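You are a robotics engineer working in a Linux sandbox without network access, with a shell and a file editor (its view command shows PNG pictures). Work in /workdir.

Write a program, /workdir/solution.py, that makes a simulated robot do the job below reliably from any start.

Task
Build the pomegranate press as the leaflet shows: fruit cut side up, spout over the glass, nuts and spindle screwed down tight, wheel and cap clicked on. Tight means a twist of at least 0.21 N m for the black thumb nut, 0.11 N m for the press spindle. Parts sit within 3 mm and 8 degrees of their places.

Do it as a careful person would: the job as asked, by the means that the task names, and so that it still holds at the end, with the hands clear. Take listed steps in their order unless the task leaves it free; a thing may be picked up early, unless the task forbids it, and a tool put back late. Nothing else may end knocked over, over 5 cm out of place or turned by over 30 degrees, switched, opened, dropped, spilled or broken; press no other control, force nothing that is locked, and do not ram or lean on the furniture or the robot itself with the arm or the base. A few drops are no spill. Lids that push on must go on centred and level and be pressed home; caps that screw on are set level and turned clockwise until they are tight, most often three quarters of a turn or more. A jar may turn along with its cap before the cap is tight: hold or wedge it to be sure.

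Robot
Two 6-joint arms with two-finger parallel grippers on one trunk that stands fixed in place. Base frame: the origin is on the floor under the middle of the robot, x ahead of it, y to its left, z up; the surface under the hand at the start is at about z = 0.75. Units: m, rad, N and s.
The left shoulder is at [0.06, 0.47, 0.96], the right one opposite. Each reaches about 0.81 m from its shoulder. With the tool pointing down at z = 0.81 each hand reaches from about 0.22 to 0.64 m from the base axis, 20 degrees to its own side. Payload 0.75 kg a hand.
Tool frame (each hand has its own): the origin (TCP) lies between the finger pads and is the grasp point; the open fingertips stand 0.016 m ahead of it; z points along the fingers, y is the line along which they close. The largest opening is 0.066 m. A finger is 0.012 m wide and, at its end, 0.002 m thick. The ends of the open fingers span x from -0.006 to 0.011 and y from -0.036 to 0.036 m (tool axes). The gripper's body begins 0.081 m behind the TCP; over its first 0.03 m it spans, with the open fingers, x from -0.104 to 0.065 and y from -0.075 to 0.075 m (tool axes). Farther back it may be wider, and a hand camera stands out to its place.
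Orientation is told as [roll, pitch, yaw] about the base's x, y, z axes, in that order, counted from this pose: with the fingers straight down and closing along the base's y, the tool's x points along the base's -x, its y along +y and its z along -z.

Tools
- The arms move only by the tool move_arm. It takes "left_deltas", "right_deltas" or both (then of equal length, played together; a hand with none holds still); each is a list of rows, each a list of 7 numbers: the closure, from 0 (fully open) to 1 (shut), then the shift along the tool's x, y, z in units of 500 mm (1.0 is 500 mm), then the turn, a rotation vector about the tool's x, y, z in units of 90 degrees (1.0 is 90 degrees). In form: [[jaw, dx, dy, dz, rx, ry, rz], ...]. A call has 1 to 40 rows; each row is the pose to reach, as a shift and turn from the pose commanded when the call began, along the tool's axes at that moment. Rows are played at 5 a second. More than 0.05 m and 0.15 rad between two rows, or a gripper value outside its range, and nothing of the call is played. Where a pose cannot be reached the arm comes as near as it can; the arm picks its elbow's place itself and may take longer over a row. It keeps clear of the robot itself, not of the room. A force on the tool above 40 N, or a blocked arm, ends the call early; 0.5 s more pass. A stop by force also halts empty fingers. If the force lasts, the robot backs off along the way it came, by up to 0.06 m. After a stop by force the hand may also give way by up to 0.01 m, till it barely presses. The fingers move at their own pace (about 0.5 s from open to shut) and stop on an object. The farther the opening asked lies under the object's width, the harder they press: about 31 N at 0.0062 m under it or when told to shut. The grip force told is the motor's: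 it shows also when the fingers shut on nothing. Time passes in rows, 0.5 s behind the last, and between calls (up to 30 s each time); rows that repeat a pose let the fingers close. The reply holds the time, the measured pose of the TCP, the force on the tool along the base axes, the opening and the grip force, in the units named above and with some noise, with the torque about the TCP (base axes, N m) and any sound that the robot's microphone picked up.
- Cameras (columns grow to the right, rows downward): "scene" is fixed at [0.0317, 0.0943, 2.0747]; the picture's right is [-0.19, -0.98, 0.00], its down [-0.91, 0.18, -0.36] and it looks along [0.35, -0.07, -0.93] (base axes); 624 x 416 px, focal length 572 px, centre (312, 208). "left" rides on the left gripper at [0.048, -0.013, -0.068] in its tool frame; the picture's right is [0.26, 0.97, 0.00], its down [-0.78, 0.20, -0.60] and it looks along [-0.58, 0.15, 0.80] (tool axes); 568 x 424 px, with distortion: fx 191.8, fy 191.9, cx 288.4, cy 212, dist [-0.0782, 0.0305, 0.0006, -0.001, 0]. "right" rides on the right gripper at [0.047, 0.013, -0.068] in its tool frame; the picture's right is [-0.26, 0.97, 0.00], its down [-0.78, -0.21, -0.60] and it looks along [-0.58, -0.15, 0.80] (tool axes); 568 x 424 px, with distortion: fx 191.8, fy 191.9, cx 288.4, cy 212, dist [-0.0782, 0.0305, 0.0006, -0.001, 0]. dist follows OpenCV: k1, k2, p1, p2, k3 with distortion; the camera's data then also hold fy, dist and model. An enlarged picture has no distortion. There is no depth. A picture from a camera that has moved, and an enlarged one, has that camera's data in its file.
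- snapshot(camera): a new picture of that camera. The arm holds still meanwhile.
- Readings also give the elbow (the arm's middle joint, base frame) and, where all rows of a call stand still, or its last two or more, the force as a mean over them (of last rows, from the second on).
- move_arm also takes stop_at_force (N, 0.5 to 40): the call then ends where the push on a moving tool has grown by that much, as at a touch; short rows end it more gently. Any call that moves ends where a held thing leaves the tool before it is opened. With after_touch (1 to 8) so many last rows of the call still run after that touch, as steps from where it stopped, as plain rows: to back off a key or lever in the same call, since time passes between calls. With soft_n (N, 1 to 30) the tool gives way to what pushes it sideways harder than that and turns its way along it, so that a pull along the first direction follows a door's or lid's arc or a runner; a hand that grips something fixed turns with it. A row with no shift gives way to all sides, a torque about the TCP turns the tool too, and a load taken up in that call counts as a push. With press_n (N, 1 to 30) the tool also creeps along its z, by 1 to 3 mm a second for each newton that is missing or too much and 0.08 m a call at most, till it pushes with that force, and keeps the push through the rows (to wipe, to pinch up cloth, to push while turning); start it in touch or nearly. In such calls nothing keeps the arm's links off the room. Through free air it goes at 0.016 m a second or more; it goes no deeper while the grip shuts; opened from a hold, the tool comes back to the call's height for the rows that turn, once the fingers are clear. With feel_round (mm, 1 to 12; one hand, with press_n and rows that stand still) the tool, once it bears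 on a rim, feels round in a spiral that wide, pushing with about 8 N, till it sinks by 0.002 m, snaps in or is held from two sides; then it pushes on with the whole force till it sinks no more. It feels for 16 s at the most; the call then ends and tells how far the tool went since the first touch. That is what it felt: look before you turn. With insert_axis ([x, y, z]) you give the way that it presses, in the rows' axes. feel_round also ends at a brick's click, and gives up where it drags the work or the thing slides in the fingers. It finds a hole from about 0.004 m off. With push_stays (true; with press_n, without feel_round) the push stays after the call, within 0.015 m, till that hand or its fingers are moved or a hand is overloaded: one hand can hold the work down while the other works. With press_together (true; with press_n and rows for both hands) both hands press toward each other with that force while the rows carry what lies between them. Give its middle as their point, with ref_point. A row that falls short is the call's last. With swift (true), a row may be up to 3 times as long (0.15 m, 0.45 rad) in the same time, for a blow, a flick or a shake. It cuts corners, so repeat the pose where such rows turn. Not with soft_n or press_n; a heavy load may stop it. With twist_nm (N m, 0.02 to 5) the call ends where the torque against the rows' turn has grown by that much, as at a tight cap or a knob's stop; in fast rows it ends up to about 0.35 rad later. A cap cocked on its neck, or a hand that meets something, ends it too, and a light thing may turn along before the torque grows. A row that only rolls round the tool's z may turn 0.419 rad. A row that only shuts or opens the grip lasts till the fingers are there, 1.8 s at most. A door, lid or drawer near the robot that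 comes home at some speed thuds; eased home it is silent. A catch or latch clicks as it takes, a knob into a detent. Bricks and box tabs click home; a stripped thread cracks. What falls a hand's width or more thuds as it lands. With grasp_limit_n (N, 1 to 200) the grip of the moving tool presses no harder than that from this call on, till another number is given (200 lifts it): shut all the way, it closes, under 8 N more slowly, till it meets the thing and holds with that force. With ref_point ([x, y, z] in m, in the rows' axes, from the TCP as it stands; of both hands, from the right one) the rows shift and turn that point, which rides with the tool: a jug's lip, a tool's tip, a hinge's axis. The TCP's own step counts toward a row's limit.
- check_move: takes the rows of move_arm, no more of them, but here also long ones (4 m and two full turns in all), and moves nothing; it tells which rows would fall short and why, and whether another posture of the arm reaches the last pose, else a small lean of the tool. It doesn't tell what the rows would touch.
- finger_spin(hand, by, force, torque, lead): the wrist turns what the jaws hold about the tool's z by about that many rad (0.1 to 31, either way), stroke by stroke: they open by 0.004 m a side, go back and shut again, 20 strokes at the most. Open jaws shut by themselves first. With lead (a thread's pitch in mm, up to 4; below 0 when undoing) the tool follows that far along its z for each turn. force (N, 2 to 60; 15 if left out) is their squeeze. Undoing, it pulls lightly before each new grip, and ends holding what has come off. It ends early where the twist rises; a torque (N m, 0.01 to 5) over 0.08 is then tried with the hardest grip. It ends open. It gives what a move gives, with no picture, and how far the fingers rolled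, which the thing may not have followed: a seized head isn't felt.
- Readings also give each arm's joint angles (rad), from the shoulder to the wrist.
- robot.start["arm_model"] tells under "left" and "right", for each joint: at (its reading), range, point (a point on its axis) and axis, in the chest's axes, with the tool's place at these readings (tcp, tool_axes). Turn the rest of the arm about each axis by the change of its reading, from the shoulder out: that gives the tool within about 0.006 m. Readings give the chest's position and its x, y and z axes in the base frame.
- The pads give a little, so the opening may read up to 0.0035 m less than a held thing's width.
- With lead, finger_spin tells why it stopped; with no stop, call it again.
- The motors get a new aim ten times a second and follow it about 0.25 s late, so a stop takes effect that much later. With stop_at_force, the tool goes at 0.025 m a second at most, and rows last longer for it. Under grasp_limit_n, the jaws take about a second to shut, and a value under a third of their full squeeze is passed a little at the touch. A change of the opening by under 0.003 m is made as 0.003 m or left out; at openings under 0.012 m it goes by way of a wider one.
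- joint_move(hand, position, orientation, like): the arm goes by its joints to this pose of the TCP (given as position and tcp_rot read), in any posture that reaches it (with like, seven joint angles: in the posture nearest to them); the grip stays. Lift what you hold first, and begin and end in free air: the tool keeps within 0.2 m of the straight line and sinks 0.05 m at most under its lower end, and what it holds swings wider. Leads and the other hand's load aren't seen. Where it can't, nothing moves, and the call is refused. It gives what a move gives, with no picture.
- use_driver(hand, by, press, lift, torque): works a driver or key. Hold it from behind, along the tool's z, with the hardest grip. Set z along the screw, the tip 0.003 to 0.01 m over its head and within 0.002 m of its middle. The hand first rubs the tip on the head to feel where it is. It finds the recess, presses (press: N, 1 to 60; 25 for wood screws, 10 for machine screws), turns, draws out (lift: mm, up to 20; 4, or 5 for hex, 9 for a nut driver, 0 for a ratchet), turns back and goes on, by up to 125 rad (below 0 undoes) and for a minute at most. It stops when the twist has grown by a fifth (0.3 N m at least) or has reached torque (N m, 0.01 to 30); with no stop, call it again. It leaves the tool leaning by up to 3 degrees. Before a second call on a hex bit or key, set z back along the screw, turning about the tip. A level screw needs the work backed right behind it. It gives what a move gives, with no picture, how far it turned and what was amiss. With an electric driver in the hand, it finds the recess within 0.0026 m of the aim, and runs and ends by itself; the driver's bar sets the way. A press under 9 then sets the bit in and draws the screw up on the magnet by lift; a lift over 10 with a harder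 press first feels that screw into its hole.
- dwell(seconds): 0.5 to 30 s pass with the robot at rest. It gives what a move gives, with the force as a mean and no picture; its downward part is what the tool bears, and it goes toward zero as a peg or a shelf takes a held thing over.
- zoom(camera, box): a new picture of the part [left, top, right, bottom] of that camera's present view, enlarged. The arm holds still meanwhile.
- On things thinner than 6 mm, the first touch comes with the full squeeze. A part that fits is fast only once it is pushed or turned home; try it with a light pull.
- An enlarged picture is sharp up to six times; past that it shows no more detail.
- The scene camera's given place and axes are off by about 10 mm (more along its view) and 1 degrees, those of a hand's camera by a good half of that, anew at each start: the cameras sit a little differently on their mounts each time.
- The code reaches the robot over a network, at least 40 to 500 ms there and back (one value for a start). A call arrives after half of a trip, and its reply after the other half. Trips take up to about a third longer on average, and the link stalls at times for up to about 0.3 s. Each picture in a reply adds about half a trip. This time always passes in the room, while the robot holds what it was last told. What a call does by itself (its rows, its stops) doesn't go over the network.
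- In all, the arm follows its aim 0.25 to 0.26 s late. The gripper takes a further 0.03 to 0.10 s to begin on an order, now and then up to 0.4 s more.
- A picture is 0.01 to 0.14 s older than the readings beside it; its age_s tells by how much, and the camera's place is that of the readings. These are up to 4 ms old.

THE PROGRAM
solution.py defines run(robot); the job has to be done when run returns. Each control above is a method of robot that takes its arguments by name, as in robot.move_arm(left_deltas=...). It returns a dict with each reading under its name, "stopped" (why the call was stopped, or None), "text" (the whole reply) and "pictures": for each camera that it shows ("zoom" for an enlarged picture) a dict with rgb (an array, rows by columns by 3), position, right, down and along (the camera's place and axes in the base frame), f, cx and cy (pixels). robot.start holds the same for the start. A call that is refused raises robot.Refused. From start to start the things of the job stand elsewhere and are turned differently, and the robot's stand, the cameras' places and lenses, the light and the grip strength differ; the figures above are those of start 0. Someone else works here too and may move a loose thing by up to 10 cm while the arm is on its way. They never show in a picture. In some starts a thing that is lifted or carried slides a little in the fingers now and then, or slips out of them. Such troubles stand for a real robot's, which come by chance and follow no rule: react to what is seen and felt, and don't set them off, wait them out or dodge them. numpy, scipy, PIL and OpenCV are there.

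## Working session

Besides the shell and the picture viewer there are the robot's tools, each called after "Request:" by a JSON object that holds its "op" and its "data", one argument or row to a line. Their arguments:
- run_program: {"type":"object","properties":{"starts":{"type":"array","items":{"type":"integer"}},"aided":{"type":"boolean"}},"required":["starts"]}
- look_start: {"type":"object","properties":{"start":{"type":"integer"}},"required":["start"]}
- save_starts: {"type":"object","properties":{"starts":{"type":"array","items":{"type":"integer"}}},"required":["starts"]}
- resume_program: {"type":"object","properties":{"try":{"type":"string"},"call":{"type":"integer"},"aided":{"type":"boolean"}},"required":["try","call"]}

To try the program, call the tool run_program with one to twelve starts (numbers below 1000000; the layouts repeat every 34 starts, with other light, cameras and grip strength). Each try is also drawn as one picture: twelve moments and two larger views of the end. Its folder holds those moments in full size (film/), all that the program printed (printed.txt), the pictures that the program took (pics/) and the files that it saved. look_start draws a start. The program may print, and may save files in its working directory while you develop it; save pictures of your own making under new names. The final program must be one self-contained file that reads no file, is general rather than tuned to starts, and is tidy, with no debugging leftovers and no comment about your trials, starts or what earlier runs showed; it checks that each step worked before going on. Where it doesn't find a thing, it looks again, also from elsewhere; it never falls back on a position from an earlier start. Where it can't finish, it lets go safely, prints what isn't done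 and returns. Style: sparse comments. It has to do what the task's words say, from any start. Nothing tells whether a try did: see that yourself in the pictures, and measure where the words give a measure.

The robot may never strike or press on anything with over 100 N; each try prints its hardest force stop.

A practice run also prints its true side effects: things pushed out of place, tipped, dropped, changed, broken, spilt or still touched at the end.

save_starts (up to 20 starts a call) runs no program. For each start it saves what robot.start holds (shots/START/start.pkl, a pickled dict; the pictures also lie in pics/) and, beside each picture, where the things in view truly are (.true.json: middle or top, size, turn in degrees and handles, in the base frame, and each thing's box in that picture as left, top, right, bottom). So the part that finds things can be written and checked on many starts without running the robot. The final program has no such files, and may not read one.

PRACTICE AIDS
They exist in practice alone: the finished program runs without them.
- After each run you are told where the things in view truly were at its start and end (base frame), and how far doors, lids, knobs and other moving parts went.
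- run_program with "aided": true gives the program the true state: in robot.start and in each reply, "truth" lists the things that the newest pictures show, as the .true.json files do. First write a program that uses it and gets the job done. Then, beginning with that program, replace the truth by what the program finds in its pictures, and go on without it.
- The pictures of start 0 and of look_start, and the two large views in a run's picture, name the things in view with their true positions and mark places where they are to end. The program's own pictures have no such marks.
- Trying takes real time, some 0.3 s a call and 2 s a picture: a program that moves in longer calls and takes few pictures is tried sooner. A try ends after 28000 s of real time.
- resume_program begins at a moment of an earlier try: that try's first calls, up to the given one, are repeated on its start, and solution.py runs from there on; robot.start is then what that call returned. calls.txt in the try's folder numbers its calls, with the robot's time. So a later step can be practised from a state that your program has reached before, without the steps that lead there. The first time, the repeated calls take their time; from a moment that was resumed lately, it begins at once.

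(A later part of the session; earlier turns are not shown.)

```bash
cd /workdir && cat src/f_plan.py src/g_survey.py
```

```text
# ---------------------------------------------------------------- keeping clear

def distances(points, obstacles, floor=True):
    """Signed distance from each point to the nearest obstacle or to the table."""
    x, y, hx, hy, r, wall, low, high, c, s = obstacles.T
    dx, dy, z = points[:, :1] - x, points[:, 1:2] - y, points[:, 2:]
    u, v = np.abs(c * dx + s * dy) - hx, np.abs(c * dy - s * dx) - hy
    side = np.hypot(np.maximum(u, 0), np.maximum(v, 0)) + np.minimum(np.maximum(u, v), 0) - r
    side = np.where(wall > 0, np.abs(side + wall / 2) - wall / 2, side)
    over = np.maximum(low - z, z - high)
    gap = np.hypot(np.maximum(side, 0), np.maximum(over, 0)) + np.minimum(np.maximum(side, over), 0)
    return np.minimum(gap.min(1, initial=1.0), points[:, 2] - TABLE if floor else 1.0)


def finger_skin():
    points = []
    for z in (*np.arange(15.5, -20, -3), -22, -27, -33, -40, -50, -60):
        s = (15.5 - max(z, -40)) / 55.5
        low, high = (-1.6 - 20.4 * s, 8.4 + 10.5 * s) if z > -45 else (-29, 26)
        points += [(x, y, z) for x in np.linspace(low, high, 3 + 2 * (z < -10)) for y in (5.5 * s, 1.8 + 24.6 * s)]
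    return np.array(points) * MM


def hand_balls():
    """Balls (middle and radius) that fill the gripper's body, its camera and its housing, with a margin."""
    balls = [(x, y, -96, 21) for x in (-10, 10) for y in np.linspace(-60, 60, 7)]
    balls += [(x, y, z, 20) for x, z in ((32, -85), (52, -76)) for y in (-14, 14)]
    balls += [(x, y, z, 22) for x, z in ((-35, -122), (-60, -127), (-88, -116), (-82, -135)) for y in (-10, 10)]
    balls += [(0, 0, z, 42) for z in (-125, -150, -175, -200)]
    return np.array(balls) * MM


FINGER_SKIN, HAND_BALLS = finger_skin(), hand_balls()


def finger_points(opening):
    return np.vstack([(FINGER_SKIN + (0, opening / 2, 0)) * (1, side, 1) for side in (-1, 1)])


def clearance(arm, q, obstacles, opening, load=None, exempt=None, floor=True):
    """How near the fingers, the held thing's points or the arm come to the obstacles.

    The fingers are not checked against the `exempt` obstacles, which they are meant to touch.
    """
    T, joints, _ = arm.links(q + arm.misreading(q))
    tips = apply(T, finger_points(opening) if load is None else np.vstack([finger_points(opening), load]))
    limb = joints[3] + np.linspace(0.1, 1, 8)[:, None] * (joints[2] - joints[3])
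    bulk = np.vstack([apply(T, HAND_BALLS[:, :3]), limb])
    everything = obstacles if exempt is None else np.vstack([obstacles, exempt])
    return min(distances(tips, obstacles, floor).min(), (distances(bulk, everything) - np.r_[HAND_BALLS[:, 3], [0.04] * 8]).min())


def lifted(arm, q, height):
    """The leg that raises the tool to a height, drawing it in toward the shoulder where it must."""
    T = arm.tool(q)
    inward = unit((arm.shoulder - T[:3, 3] + T[:3, 2] * TOOL_LENGTH) * (1, 1, 0))
    for pull in (0, 0.01, 0.025, 0.05, 0.09):
        leg = arm.leg(q, shifted(T, UP * max(height - T[2, 3], 0) + inward * pull))
        if leg is not None:
            return leg
    return None


def joint_line(a, b):
    return list(np.linspace(a, b, 2 + int(np.abs(a - b).max() / 0.03)))


def exits(arm, q, clear):
    """Ways out from a posture: some way straight up, and then by the joints."""
    random, found = np.random.default_rng(0), []
    for rise in random.uniform(0, 0.16, 90):
        up = lifted(arm, q, arm.tool(q)[2, 3] + rise)
        if up is not None and clear(up):
            on = joint_line(up[-1], up[-1] + random.uniform() * random.normal((0, -0.5, 0, 0, 0, 0), 0.3))
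            if strain(on[-1]) < strain(q) + 1 and arm.readings(arm.tool(on[-1]), on[-1]) is not None and clear(on):
                found.append([up, on])
    return found


def route(arm, start, goal, obstacles, opening, load=None, gap=0.012):
    """Legs from one set of joint readings to another: up no higher than needed, across, and down."""
    ends = [arm.tool(q) for q in (start, goal)]
    floor = [clearance(arm, q, obstacles, opening, load) for q in (start, goal)]

    def clear(leg, least):
        return all(clearance(arm, q, obstacles, opening, load) >= least for q in leg[::-1])

    low, high = sorted(T[2, 3] for T in ends)
    least = [min(f - 1.5 * MM, 4 * MM) for f in floor]
    for loosely, height in itertools.product((load is None, True), [low, *np.arange(high, 1.2, 0.02)]):
        up, down = lifted(arm, start, height), lifted(arm, goal, height)
        if up is None or down is None:
            continue
        options = [arm.leg(up[-1], arm.tool(down[-1]), turns) for turns in (0, 1, -1)]
        options = [leg for leg in options if leg is not None and np.abs(leg[-1] - down[-1]).max() < 0.05]
        if loosely:
            options.append(joint_line(up[-1], down[-1]))
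        for across in options:
            if clear(across, gap) and clear(up, least[0]) and clear(down, least[1]):
                return [up, across, down[::-1]]
    ways = [[way for way in exits(arm, q, functools.partial(clear, least=room)) if clear(way[1][-1:], gap + 0.01)]
            for q, room in zip((start, goal), least)]
    for (up, out), (down, into) in sorted(itertools.product(*ways), key=lambda pair: norm(pair[0][1][-1] - pair[1][1][-1])):
        if clear(joint_line(out[-1], into[-1]), gap):
            return [up, out, joint_line(out[-1], into[-1]), into[::-1], down[::-1]]
    return None


# ---------------------------------------------------------------- choosing grips

TILTS = np.array([0, -12, 12, -22, 22, -32, 32, -41, 41, -50, 50, -60, 60, -72, 72, -85, 85]) * DEG


def hand_pose(point, azimuth, tilt, grip=(0, 0, 0)):
    """The tool's pose with `grip` at the point; a positive tilt leans the hand back, away from the azimuth."""
    return frame(point, rz(azimuth) @ ry(-tilt) @ DOWN) @ frame(-np.array(grip, float))


def lean_of(T):
    return math.atan2(-T[2, 0], -T[2, 2])


def grip_pose(kind, azimuth, tilt, side, slant):
    """The tool's pose in the frame of the thing that it grips; slanted jaws pinch a head across its rims or faces."""
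    if slant:
        grip = (3.4 * MM, 0, (22.5 if abs(slant) > 1 else 10.5) * MM)
        return frame((0, 0, kind.at), rz(azimuth) @ rx(slant)) @ hand_pose((0, 0, 0), 0, tilt, grip)
    lift = 5 * MM * (abs(math.cos(tilt)) + abs(math.sin(tilt)) - 1) if kind.at < 0.013 else 0
    point = rz(azimuth) @ (0, side * kind.aside, kind.at + lift)
    return hand_pose(point, azimuth, tilt, (2.5 * MM * (tilt != 0), 0, 10.5 * MM))


def holds(thing, T):
    """The tilts, sides and slants by which a thing at this pose may be gripped."""
    found = list(itertools.product(TILTS, (1, -1) if thing.kind.aside else (1,), (0,)))
    if lies(T):
        found += [(sign * tilt * DEG, 1, 0) for tilt in (97, 110, 122, 133) for sign in (-1, 1)]
    if lies(T) and thing.name == "spindle":
        found += [(math.pi / 2, 1, sign * math.pi / 2) for sign in (-1, 1)]
        found += [(sign * tilt * DEG, 1, slant * DEG) for tilt in (30, 42, 124, 136) for sign in (-1, 1) for slant in (-70, -36, 36, 70)]
    return found


def azimuths(thing, side):
    return [a for a in np.arange(24) * math.tau / 24 if thing.name != "pan" or side * math.cos(a) > -0.7]


def strain(q):
    """A price for postures near a straight elbow, a straight wrist or the end of a joint's travel."""
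    ends = np.minimum(q - JOINT_LOW, JOINT_HIGH - q)[[0, 1, 3, 4, 5]]
    return 2 * math.exp((0.3 - q[2]) / 0.15) + 3 * math.exp(-abs(q[4]) / 0.2) + (q[4] < 0) + np.exp(-ends / 0.1).sum() + 0.1 * q[3] ** 2


class Stances:
    """The ways in which the arms can hold a thing at one pose and raise it straight by `rise`."""

    def __init__(self, thing, T, rise, obstacles, seat=False):
        self.thing, self.T, self.rise, self.seat, self.known = thing, T, rise, seat, {}
        self.opening, self.least = (thing.kind.ajar, -0.5 * MM) if seat else (thing.kind.open, 1.5 * MM)
        self.own = thing.obstacles(T)
        reach = norm(obstacles[:, :2] - T[:2, 3]) - norm(obstacles[:, 2:4]) - obstacles[:, 4]
        self.obstacles = obstacles[reach < 0.4]

    def price(self, arm, grip):
        T = self.T @ grip
        if abs(T[2, 1]) > 0.35 or T[2, 2] > 0.1 or apply(T, finger_points(self.opening))[:, 2].min() < TABLE - 1 * MM:
            return math.inf
        q = arm.readings(T)
        top = None if q is None else arm.readings(raised(T, self.rise), q)
        if top is None or np.abs(top - q).max() > 1.2:
            return math.inf
        gap = 1.0
        for height in np.r_[0, self.rise, np.arange(0.035, TABLE + 0.2 - T[2, 3], 0.035)]:
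            on_way = arm.readings(raised(T, height), q) if height else q
            if on_way is not None:
                spare = clearance(arm, on_way, self.obstacles, self.opening, exempt=self.own, floor=False)
                gap = min(gap, spare - 4 * MM * (height > self.rise + 0.01))
            if gap < self.least:
                return math.inf
        lean = lean_of(T)
        price = 4 * math.exp(-gap / (5 * MM)) + max(strain(q), strain(top)) + (lean / 0.8) ** 2 + 0.6 * max(lean, 0) + 3 * abs(T[2, 1])
        if self.seat and len(self.thing.kind.marks):
            marks = apply(inv(grip), self.thing.kind.marks)
            price += (~arm.covers(marks) | fingers(self.thing.kind.width, 2).hides(marks, arm.mount[:3, 3])).sum()
        return price

    def options(self, arm, hold):
        key = arm, hold
            prices = [(self.price(arm, grip_pose(self.thing.kind, a, *hold)), a) for a in azimuths(self.thing, hold[1])]
            self.known[key] = sorted(option for option in prices if option[0] < math.inf)


class Carry:
    """Which arm takes a thing, by which grip, and by how much it turns a round thing on the way."""

    def __init__(self, price, arm, grip, turn):
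        self.price, self.arm, self.grip, self.turn = price, arm, grip, turn


def carries(arms, source, target):
    """The ways to take a thing from one pose to another in one go, the cheapest first."""
    kind, found = source.thing.kind, []
    for hold, arm in itertools.product(holds(source.thing, source.T), arms):
        if not lies(target.T) and any((hold[0] / 0.8) ** 2 > carry.price for carry in found) or not source.options(arm, hold):
            continue
        for (first, a), (second, b) in itertools.product(source.options(arm, hold), target.options(arm, hold)):
            turn = wrap(b - a)
            if not kind.symmetry or abs(math.remainder(turn, kind.symmetry)) < 1e-6:
                swing = norm(rotvec(target.T[:3, :3] @ rz(turn) @ source.T[:3, :3].T))
                found.append(Carry(first + second + 0.1 * swing + (hold[2] != 0), arm, (a, *hold), turn))
    return sorted(found, key=lambda carry: carry.price)


# ---------------------------------------------------------------- finding the things from above

AREA = np.array([(x, y, z) for x in (0.22, 0.85) for y in (-0.5, 0.64) for z in (TABLE, TABLE + 0.06)])


def overview(robot, camera, points=AREA, detail=0.9 * MM):
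    """One large picture of the scene camera, pieced together from enlarged ones."""
    lens = camera.lens
    size, centre = np.array(lens["rgb"].shape[1::-1]), np.array([lens["cx"], lens["cy"]])
    local = apply(inv(camera.camera(None)[0]), points)
    pixels = np.clip(local[:, :2] / local[:, 2:] * lens["f"] + centre, 0, size)
    tile = size // np.clip(round(local[:, 2].mean() / lens["f"] / detail), 2, 6)
    low = np.minimum(pixels.min(0).astype(int), size - tile)
    high = np.maximum(pixels.max(0).astype(int), low + tile)
    scale = size[0] / tile[0]
    whole = np.zeros((*((high - low) * scale).astype(int)[::-1], 3), np.uint8)
    steps = [np.linspace(a, b - t, math.ceil((b - a) / t)).astype(int) for a, b, t in zip(low, high, tile)]
    for corner in itertools.product(*steps):
        part = robot.zoom(camera="scene", box=[int(v) for v in (*corner, *(corner + tile))])["pictures"]["zoom"]
        gain = scale * lens["f"] / part["f"]
        shift = (centre - low) * scale - 0.5 - gain * (np.array([part["cx"], part["cy"]]) - 0.5)
        cv2.warpAffine(np.ascontiguousarray(part["rgb"][..., :3]), np.c_[np.eye(2) * gain, shift], whole.shape[1::-1],
                       whole, borderMode=cv2.BORDER_TRANSPARENT)
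    cx, cy = (centre - low) * scale
    return View({"rgb": whole, "f": lens["f"] * scale, "cx": cx, "cy": cy}, camera.camera(None)[0])


class TopView:
    """A picture laid flat on the table, a millimetre to the pixel; rows run along x, columns along y."""

    def __init__(self, view):
        self.view, self.origin = view, AREA.min(0) - (0.03, 0.03, 0)
        self.size = ((np.ptp(AREA, axis=0)[1::-1] + 0.09) / MM).astype(int)
        lens = np.array([[view.f, 0, view.centre[0]], [0, view.f, view.centre[1]], [0, 0, 1]])
        self.H = np.linalg.inv(lens @ inv(view.T)[:3] @ np.c_[[0, MM, 0, 0], [MM, 0, 0, 0], [*self.origin, 1]])
        self.rgb = self.flatten(view.smooth)
        shown = cv2.warpPerspective(np.ones(view.size[::-1], np.uint8), self.H, self.size) > 0
        r, g, b = np.moveaxis(np.log(self.rgb + 4), 2, 0)
        middle = shown & (g > np.percentile(g[shown], 80) - 0.8)
        middle[:100] = middle[450:] = False
        warmth, blush = (v - np.median(v[middle]) for v in (r - b, r - g))
        shine = g - np.median(g[middle])
        sun = np.clip(warmth - 0.1, 0, np.clip(2 * shine + 0.1, 0, 0.25))
        wood = shown & (abs(warmth - sun) < 0.22) & (abs(blush - 0.4 * sun) < 0.12) & (shine > -0.8)
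        light = cv2.blur(g * wood, (121, 121)) / np.maximum(cv2.blur(wood * np.float32(1), (121, 121)), 1e-3)
        grey = warmth < -0.35
        self.colours = {"wood": wood, "grey": grey, "red": 2 * blush - warmth > 0.4, "any": shown,
                        "black": grey & (g < light - 0.15), "white": grey & (g > light + 0.2),
                        "steel": grey & (g > light - 0.7), "clear": (abs(warmth + 0.28) < 0.14) & (abs(blush + 0.14) < 0.08),
                        "brass": (warmth > 0.1) & (blush < 0.1), "seeds": cv2.dilate(np.uint8(blush > 0.25), np.ones((7, 7))) > 0}
        self.edges, self.glare = oriented_edges(self.rgb), self.rgb[..., 0] > 235
        contours = cv2.findContours(cv2.morphologyEx(np.uint8(wood), cv2.MORPH_OPEN, np.ones((9, 9))),
                                    cv2.RETR_EXTERNAL, cv2.CHAIN_APPROX_SIMPLE)[0]
        table = cv2.fillConvexPoly(np.zeros(wood.shape, np.uint8), cv2.convexHull(max(contours, key=cv2.contourArea)), 1)
        self.inland = cv2.distanceTransform(np.pad(table, 1), cv2.DIST_L2, 5)[1:-1, 1:-1] * MM
        self.leaflet = self.pale_sheet()
        self.field = (self.inland > 0) & (cv2.dilate(np.uint8(self.leaflet), np.ones((9, 41))) == 0)
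        self.field[int((0.76 - self.origin[0]) / MM):] = False

    def pale_sheet(self):
        """The cells of the leaflet, the one large pale thing at the back of the table."""
        pale = np.uint8(self.colours["grey"] & ~self.colours["black"] & (self.inland > 0))
        pale = cv2.morphologyEx(cv2.morphologyEx(pale, cv2.MORPH_CLOSE, np.ones((5, 5))), cv2.MORPH_OPEN, np.ones((5, 15)))
        pale[:int((0.6 - self.origin[0]) / MM)] = 0
        contours = cv2.findContours(pale, cv2.RETR_EXTERNAL, cv2.CHAIN_APPROX_SIMPLE)[0]
        sheet = np.zeros_like(pale)
        for contour in contours:
            if cv2.contourArea(contour) > 2e4 and cv2.boundingRect(contour)[2] > 300:
                cv2.fillPoly(sheet, [contour], 1)
        sheet = cv2.morphologyEx(cv2.morphologyEx(sheet, cv2.MORPH_CLOSE, np.ones((3, 91))), cv2.MORPH_OPEN, np.ones((3, 101)))
        return cv2.dilate(sheet, np.ones((7, 15))) > 0

    def flatten(self, image):
        return cv2.warpPerspective(image, self.H, self.size, borderMode=cv2.BORDER_REPLICATE)

    def point(self, cell, height=0.0):
        """The point at this height over the table that is seen at a cell."""
        ground = self.origin + np.r_[cell, 0] * MM
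        return ground + (self.view.eye - ground) * height / (self.view.eye[2] - TABLE)

    def cells(self, points):
        eye = self.view.eye
        ground = eye + (points - eye) * (eye[2] - TABLE) / (eye[2] - points[..., 2:])
        return (ground - self.origin)[..., :2] / MM

    def at_height(self, image, height):
        """Moves what an image shows at this height (mm) to the cells that lie right under it."""
        a, b = (self.cells(self.origin + np.array([k, k, height]) * MM)[::-1] for k in (0, 1))
        return cv2.warpAffine(image, np.c_[np.diag(b - a), a], self.size, flags=cv2.INTER_LINEAR | cv2.WARP_INVERSE_MAP)

    def gain(self, height):
        return 1 / (1 - height * MM / (self.view.eye[2] - TABLE))

    def circles(self, radius, height):
        """For each cell, how well a level circle of this radius and height (mm) stands over it."""
        total = 0
        for k in range(48):
            dx, dy = heading(k * math.tau / 48)[:2] * radius * self.gain(height)
            total = total + np.roll(self.edges[(k + 1) // 2 % 12], (-round(dy), -round(dx)), (0, 1))
        return self.at_height(total / 48, height)

    def share(self, colour, inner, outer, height):
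        """For each cell, the share of a level ring over it that has this colour."""
        n = int(outer * self.gain(height)) + 1
        radius = np.hypot(*np.mgrid[-n:n + 1, -n:n + 1]) / self.gain(height)
        kernel = np.float32((radius >= inner) & (radius <= outer))
        return self.at_height(cv2.filter2D(np.float32(self.colours[colour]), -1, kernel / kernel.sum()), height)

    def likeness(self, name):
        rims, colour, *ring = LOOKS[name]
        return np.mean([self.circles(*rim) for rim in rims], 0) * np.minimum(0.15 + 1.2 * self.share(colour, *ring), 1)

    def peaks(self, image, count):
        image = image * self.field
        found = np.argwhere((image == maximum_filter(image, 15)) & (image > 0.3 * image.max()))
        return [(image[tuple(cell)], self.point(cell)) for cell in found[np.argsort(-image[tuple(found.T)])[:count]]]

    def cover(self, things, margin=3):
        """The cells at which these things are seen."""
        mask = np.zeros(self.size[::-1], np.uint8)
        for thing in things:
            for skin in thing.kind.skins:
                cv2.fillConvexPoly(mask, cv2.convexHull(np.int32(self.cells(apply(thing.T, skin))[:, ::-1])), 1)
        return cv2.dilate(mask, np.ones((2 * margin + 1,) * 2)) > 0

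    def patches(self, mask, gaps=3, specks=5):
        """Middle cell, long and short side, direction and area of each patch of a mask, the largest first."""
        mask = cv2.morphologyEx(mask.astype(np.uint8), cv2.MORPH_CLOSE, np.ones((gaps, gaps)))
        mask = cv2.morphologyEx(mask, cv2.MORPH_OPEN, np.ones((specks, specks)))
        found = []
        for contour in cv2.findContours(mask, cv2.RETR_EXTERNAL, cv2.CHAIN_APPROX_SIMPLE)[0]:
            corners = cv2.boxPoints(cv2.minAreaRect(contour))[:, ::-1]
            short, long = sorted((corners[1] - corners[0], corners[2] - corners[1]), key=norm)
            found.append((corners.mean(0), norm(long) * MM, norm(short) * MM, math.atan2(long[1], long[0]),
                          cv2.contourArea(contour) * MM ** 2))
        return sorted(found, key=lambda patch: -patch[4])

    def fit(self, shape, T, others=(), shift=2.0, turn=0.0):
        doubt = spread([shift, shift, 1.5], [0.1, 0.1, turn + 0.01])
        return refine([(self.view, [(t.kind.shape, t.T) for t in others])], shape, T, doubt, T, (3, 2, 1.5, 1, 1))


class Ground:
    """Tells how far points lie inside the table's edge, and how far from anything but bare table."""

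    def __init__(self, top):
        bare = cv2.morphologyEx(np.uint8(top.colours["wood"] | top.glare), cv2.MORPH_CLOSE, np.ones((5, 5))) | (top.inland < 4 * MM)
        self.origin = top.origin
        self.maps = np.dstack([top.inland, cv2.distanceTransform(bare, cv2.DIST_L2, 5) * MM])[::2, ::2].copy()

    def __call__(self, points):
        cells = np.clip((points - self.origin)[:, :2] / (2 * MM), 0, np.array(self.maps.shape[:2]) - 1).astype(int)
        return self.maps[cells[:, 0], cells[:, 1]].T


# Rims (radius, height) of each round thing; then its colour and the ring (radii, height) that has this colour.
LOOKS = {
    "pan": ([(46, 19.5), (43.2, 19.5)], "steel", 8, 36, 4),
    "basket": ([(34, 49.5), (30.6, 49.5)], "steel", 31, 33.5, 50),
    "disc": ([(29, 8.5)], "white", 7, 27, 9),
    "fruit": ([(28.2, 27)], "seeds", 8, 22, 26),
    "wheel": ([(29.3, 13), (29.3, 5), (4.5, 19)], "black", 8, 26, 13),
    "plate": ([(29, 5), (29, 0), (9, 29.5)], "black", 0, 26, 6),
    "strainer": ([(24.6, 21.5), (16.4, 16)], "steel", 0, 24, 18),
    "nut": ([(16, 15.5), (4.5, 15.5)], "black", 6, 14, 16),
    "cap": ([(10.5, 11.9), (10.4, 0)], "red", 0, 8, 12),
    "glass": ([(19.8, 41.5), (20, 0), (17, 7.3)], "clear", 0, 15, 20),
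    "washer": ([(12, 3.5), (4.6, 3.5)], "brass", 6, 11, 4),
    "column": ([(9.5, 139.5), (4.6, 139.5)], "steel", 5, 9, 140),
    "bush": ([(13, 25.5), (6.6, 25.5)], "red", 15, 30, 14),
}


def find_base(top):
    fits = []
    for cell, long, short, direction, _ in top.patches(top.colours["red"]):
        if 0.12 < short and long < 0.4:
            for yaw in direction + np.arange(4) * math.pi / 2:
                prior = frame(top.point(cell, 0.02) - 0.02 * UP, rz(yaw)) @ frame((0, 0.025, 0))
                doubt = np.c_[spread([12, 12, 0], [0, 0, 5])[:, [0, 1, 5]],
                              np.r_[unit(prior[:3, 3] - top.view.eye) * 0.02, 0, 0, 0], spread(0, 0.7)[:, 3:5]]
                fits.append(locate([(top.view, ())], BASE, prior, doubt))
    best = max(fits, key=lambda fit: fit.merit, default=None)
    return best if best and best.score > 0.3 else None


def find_rack(top):
    """Finds the rack by the washers, the tops of the columns and the holder on it."""
    marks = [(top.circles(12, 21.5), RACK_SEATS["washer"]), (top.circles(13, 33.5) + top.circles(6.8, 34), [HOLDER]),
             ((top.circles(9.5, 149.5) + top.circles(4.5, 149.5)) / 2, RACK_SEATS["column"])]
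    marks = [(cv2.dilate(image, np.ones((2, 2)), anchor=(0, 0))[::2, ::2], seats) for image, seats in marks]
    options = []
    for yaw in np.arange(0, 360, 1.5) * DEG:
        total = sum(np.roll(image, -np.round(rz(yaw)[:2] @ seat / 2).astype(int), (0, 1)) for image, seats in marks for seat in seats)
        options.append((total.max(), frame(top.point(2 * np.array(np.unravel_index(total.argmax(), total.shape))), rz(yaw))))
    fits = [top.fit(LOADED_RACK, T, turn=1.5) for _, T in sorted(options, key=lambda option: -option[0])[:6]]
    return max(fits, key=lambda fit: fit.score)


def turned_to(top, point, colour, marks):
    """The upright pose at a point that lays the most of these marks (mm) on a colour."""
    poses = [frame(point, rz(yaw)) for yaw in np.arange(0, 360, 2) * DEG]
    cells = [np.clip(top.cells(apply(T, np.array(marks) * MM)), 0, top.size[::-1] - 1).astype(int) for T in poses]
    hits = np.array([top.colours[colour][tuple(c.T)].mean() for c in cells])
    hits = sum(np.roll(hits, k) for k in range(-2, 3)) / 5
    return poses[hits.argmax()], hits.max()


def find_standing(top, name, others, deck):
    """Upright poses at which a thing of this name may stand, on the table or on a deck's board, with a rating of each."""
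    kind, found, floor = KINDS[name], [], 0 if deck is None else deck.kind.room[0, 7]
    shown = top.at_height(np.float32(~top.cover([t for t in others if t.name != "rack" and t is not deck], 0)), kind.top / MM / 2)
    for likeness, point in top.peaks(top.at_height(top.likeness("bush" if name == "crossbar" else name) * shown, floor / MM), 6):
        if deck is not None and distances(point[None] + floor / 2 * UP, deck.obstacles()[:1])[0] > 0:
            continue
        point = point + floor * UP
        T, backing = frame(point), 1.0
        if name == "crossbar":
            T, backing = turned_to(top, point, "red", [(s * x, y, 14) for s in (-1, 1) for x in (25, 40, 55, 84) for y in (-10, 10)])
        elif name == "pan":
            T, _ = turned_to(top, point, "grey", [(x, -y, 10) for y in range(52, 80, 4) for x in (-6, 0, 6)])
        fit = top.fit(kind.shape, T, others, turn=2.0 if kind.symmetry else 0.0)
        found.append((backing * math.sqrt(max(likeness, 0) * fit.score), level(fit.T, point[2])))
    return found


def find_lying(top, name, others):
    """The best match of a long metal thing that lies where none of the others is."""
    kind, image = KINDS[name], top.view.steeliness(0.7)
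    broad = cv2.erode(np.uint8(top.colours["grey"] & top.field & ~top.cover(others)), np.ones((33, 33)))
    field = np.uint8(top.field & (cv2.dilate(broad, np.ones((65, 65))) == 0))
    image[cv2.warpPerspective(field, top.H, top.view.size, flags=cv2.WARP_INVERSE_MAP) == 0] = -0.5
    for thing in others:
        for skin in thing.kind.skins if thing.name != "rack" else ():
            cv2.fillConvexPoly(image, cv2.convexHull(np.int32(top.view.pixels(apply(thing.T, skin)))), -0.5)
    flat = top.flatten(np.maximum(image, 0))
    spots = cv2.blur(flat, (15, 15)) - 2 * cv2.blur(flat, (75, 75))
    fits = []
    for _, point in top.peaks(top.at_height(spots, 15), 4):
        for yaw in np.arange(4) * math.pi / 2:
            centre = [*point[:2], TABLE + kind.width / 2 + 2 * MM, yaw, 5 * DEG]
            fits.append(match_metal([(top.view, image)], kind, centre, [9 * MM, 9 * MM, 2 * MM, 0.6, 5 * DEG], 6))
    return max(fits, key=lambda fit: fit.score, default=Fit(frame()))


def survey(top, wanted, known, deck=None):
    """Finds things like the wanted ones, the plainest first, apart from each other and from the known ones."""
    found, names = [], [thing.name for thing in wanted]
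    options = [(rating, name, T) for name in sorted(set(names) & {*LOOKS, "crossbar"})
               for rating, T in find_standing(top, name, known, deck)]
    for thing in wanted:
        if thing.T is not None and not lies(thing.T):
            fit = top.fit(thing.kind.shape, thing.T, known, turn=2.0 if thing.kind.symmetry else 0.0)
            options += [(0.31, thing.name, level(fit.T, thing.T[2, 3]))] if fit.score > 0.45 else []

    def familiar(name, T):
        return any(t.name == name and t.T is not None and norm(offset(t.T, T)[:2]) < 7 * MM for t in wanted)

    for rating, name, T in sorted(options, key=lambda option: -option[0] - 0.1 * familiar(*option[1:])):
        thing = Thing(name, T)
        others = np.vstack([t.obstacles() for t in known + found])
        free = distances(apply(T, thing.kind.skin * (0.7, 0.7, 0) + (0, 0, 0.008)), others).min() > 0
        if rating > (0.18 if name == "glass" else 0.3) and free and sum(t.name == name for t in found) < names.count(name):
            if not familiar(name, T):  #DBG
                log(f"found {name} {rating:.2f} {T[:2, 3] * 1e3}")  #DBG
            found.append(thing)
    for name in ("spindle", "column"):
        if sum(t.name == name for t in found) < names.count(name):
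            fit = find_lying(top, name, known + found)
            if not familiar(name, fit.T):  #DBG
                log(f"found lying {name} {fit.score:.2f} {fit.T[:3, 3] * 1e3} tilt {tilt_of(fit.T) / DEG:.0f}")  #DBG
            found += [Thing(name, fit.T)] if fit.score > 0.33 else []
    return found


def find_clutter(top, things):
    """Obstacles for the leaflet, which leans back, and for whatever else is on the table."""
    rows = []
    if top.leaflet.any():
        x, y = top.origin[:2, None] + np.array(np.nonzero(top.leaflet)) * MM
        foot = y[x < x.min() + 0.04]
        rows += [[x.min() + 0.155 + 0.2 * h, (foot.min() + foot.max()) / 2, 0.15, np.ptp(foot) / 2, 0, 0, 0, TABLE + h + 0.1, 1, 0]
                 for h in (0, 0.1, 0.2)]
    plain = top.colours["wood"] | top.glare | top.cover(things, 6)
    plain |= cv2.dilate(np.uint8(top.leaflet), np.ones((21, 61))) > 0
    strange = np.uint8(top.colours["any"] & (top.inland > 6 * MM) & ~plain)
    strange = cv2.morphologyEx(cv2.morphologyEx(strange, cv2.MORPH_CLOSE, np.ones((7, 7))), cv2.MORPH_OPEN, np.ones((11, 11)))
    for row in range(0, int((0.8 - top.origin[0]) / MM), 50):
        for y, x, width, length, _ in cv2.connectedComponentsWithStats(strange[row:row + 50])[2][1:]:
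            middle = top.point((row + x + length / 2, y + width / 2))
            rows.append([*middle[:2], length * MM / 2, width * MM / 2, 0, 0, 0, TABLE + min(0.05, width * MM + 0.01), 1, 0])
    return np.array(rows).reshape(-1, 10)
```

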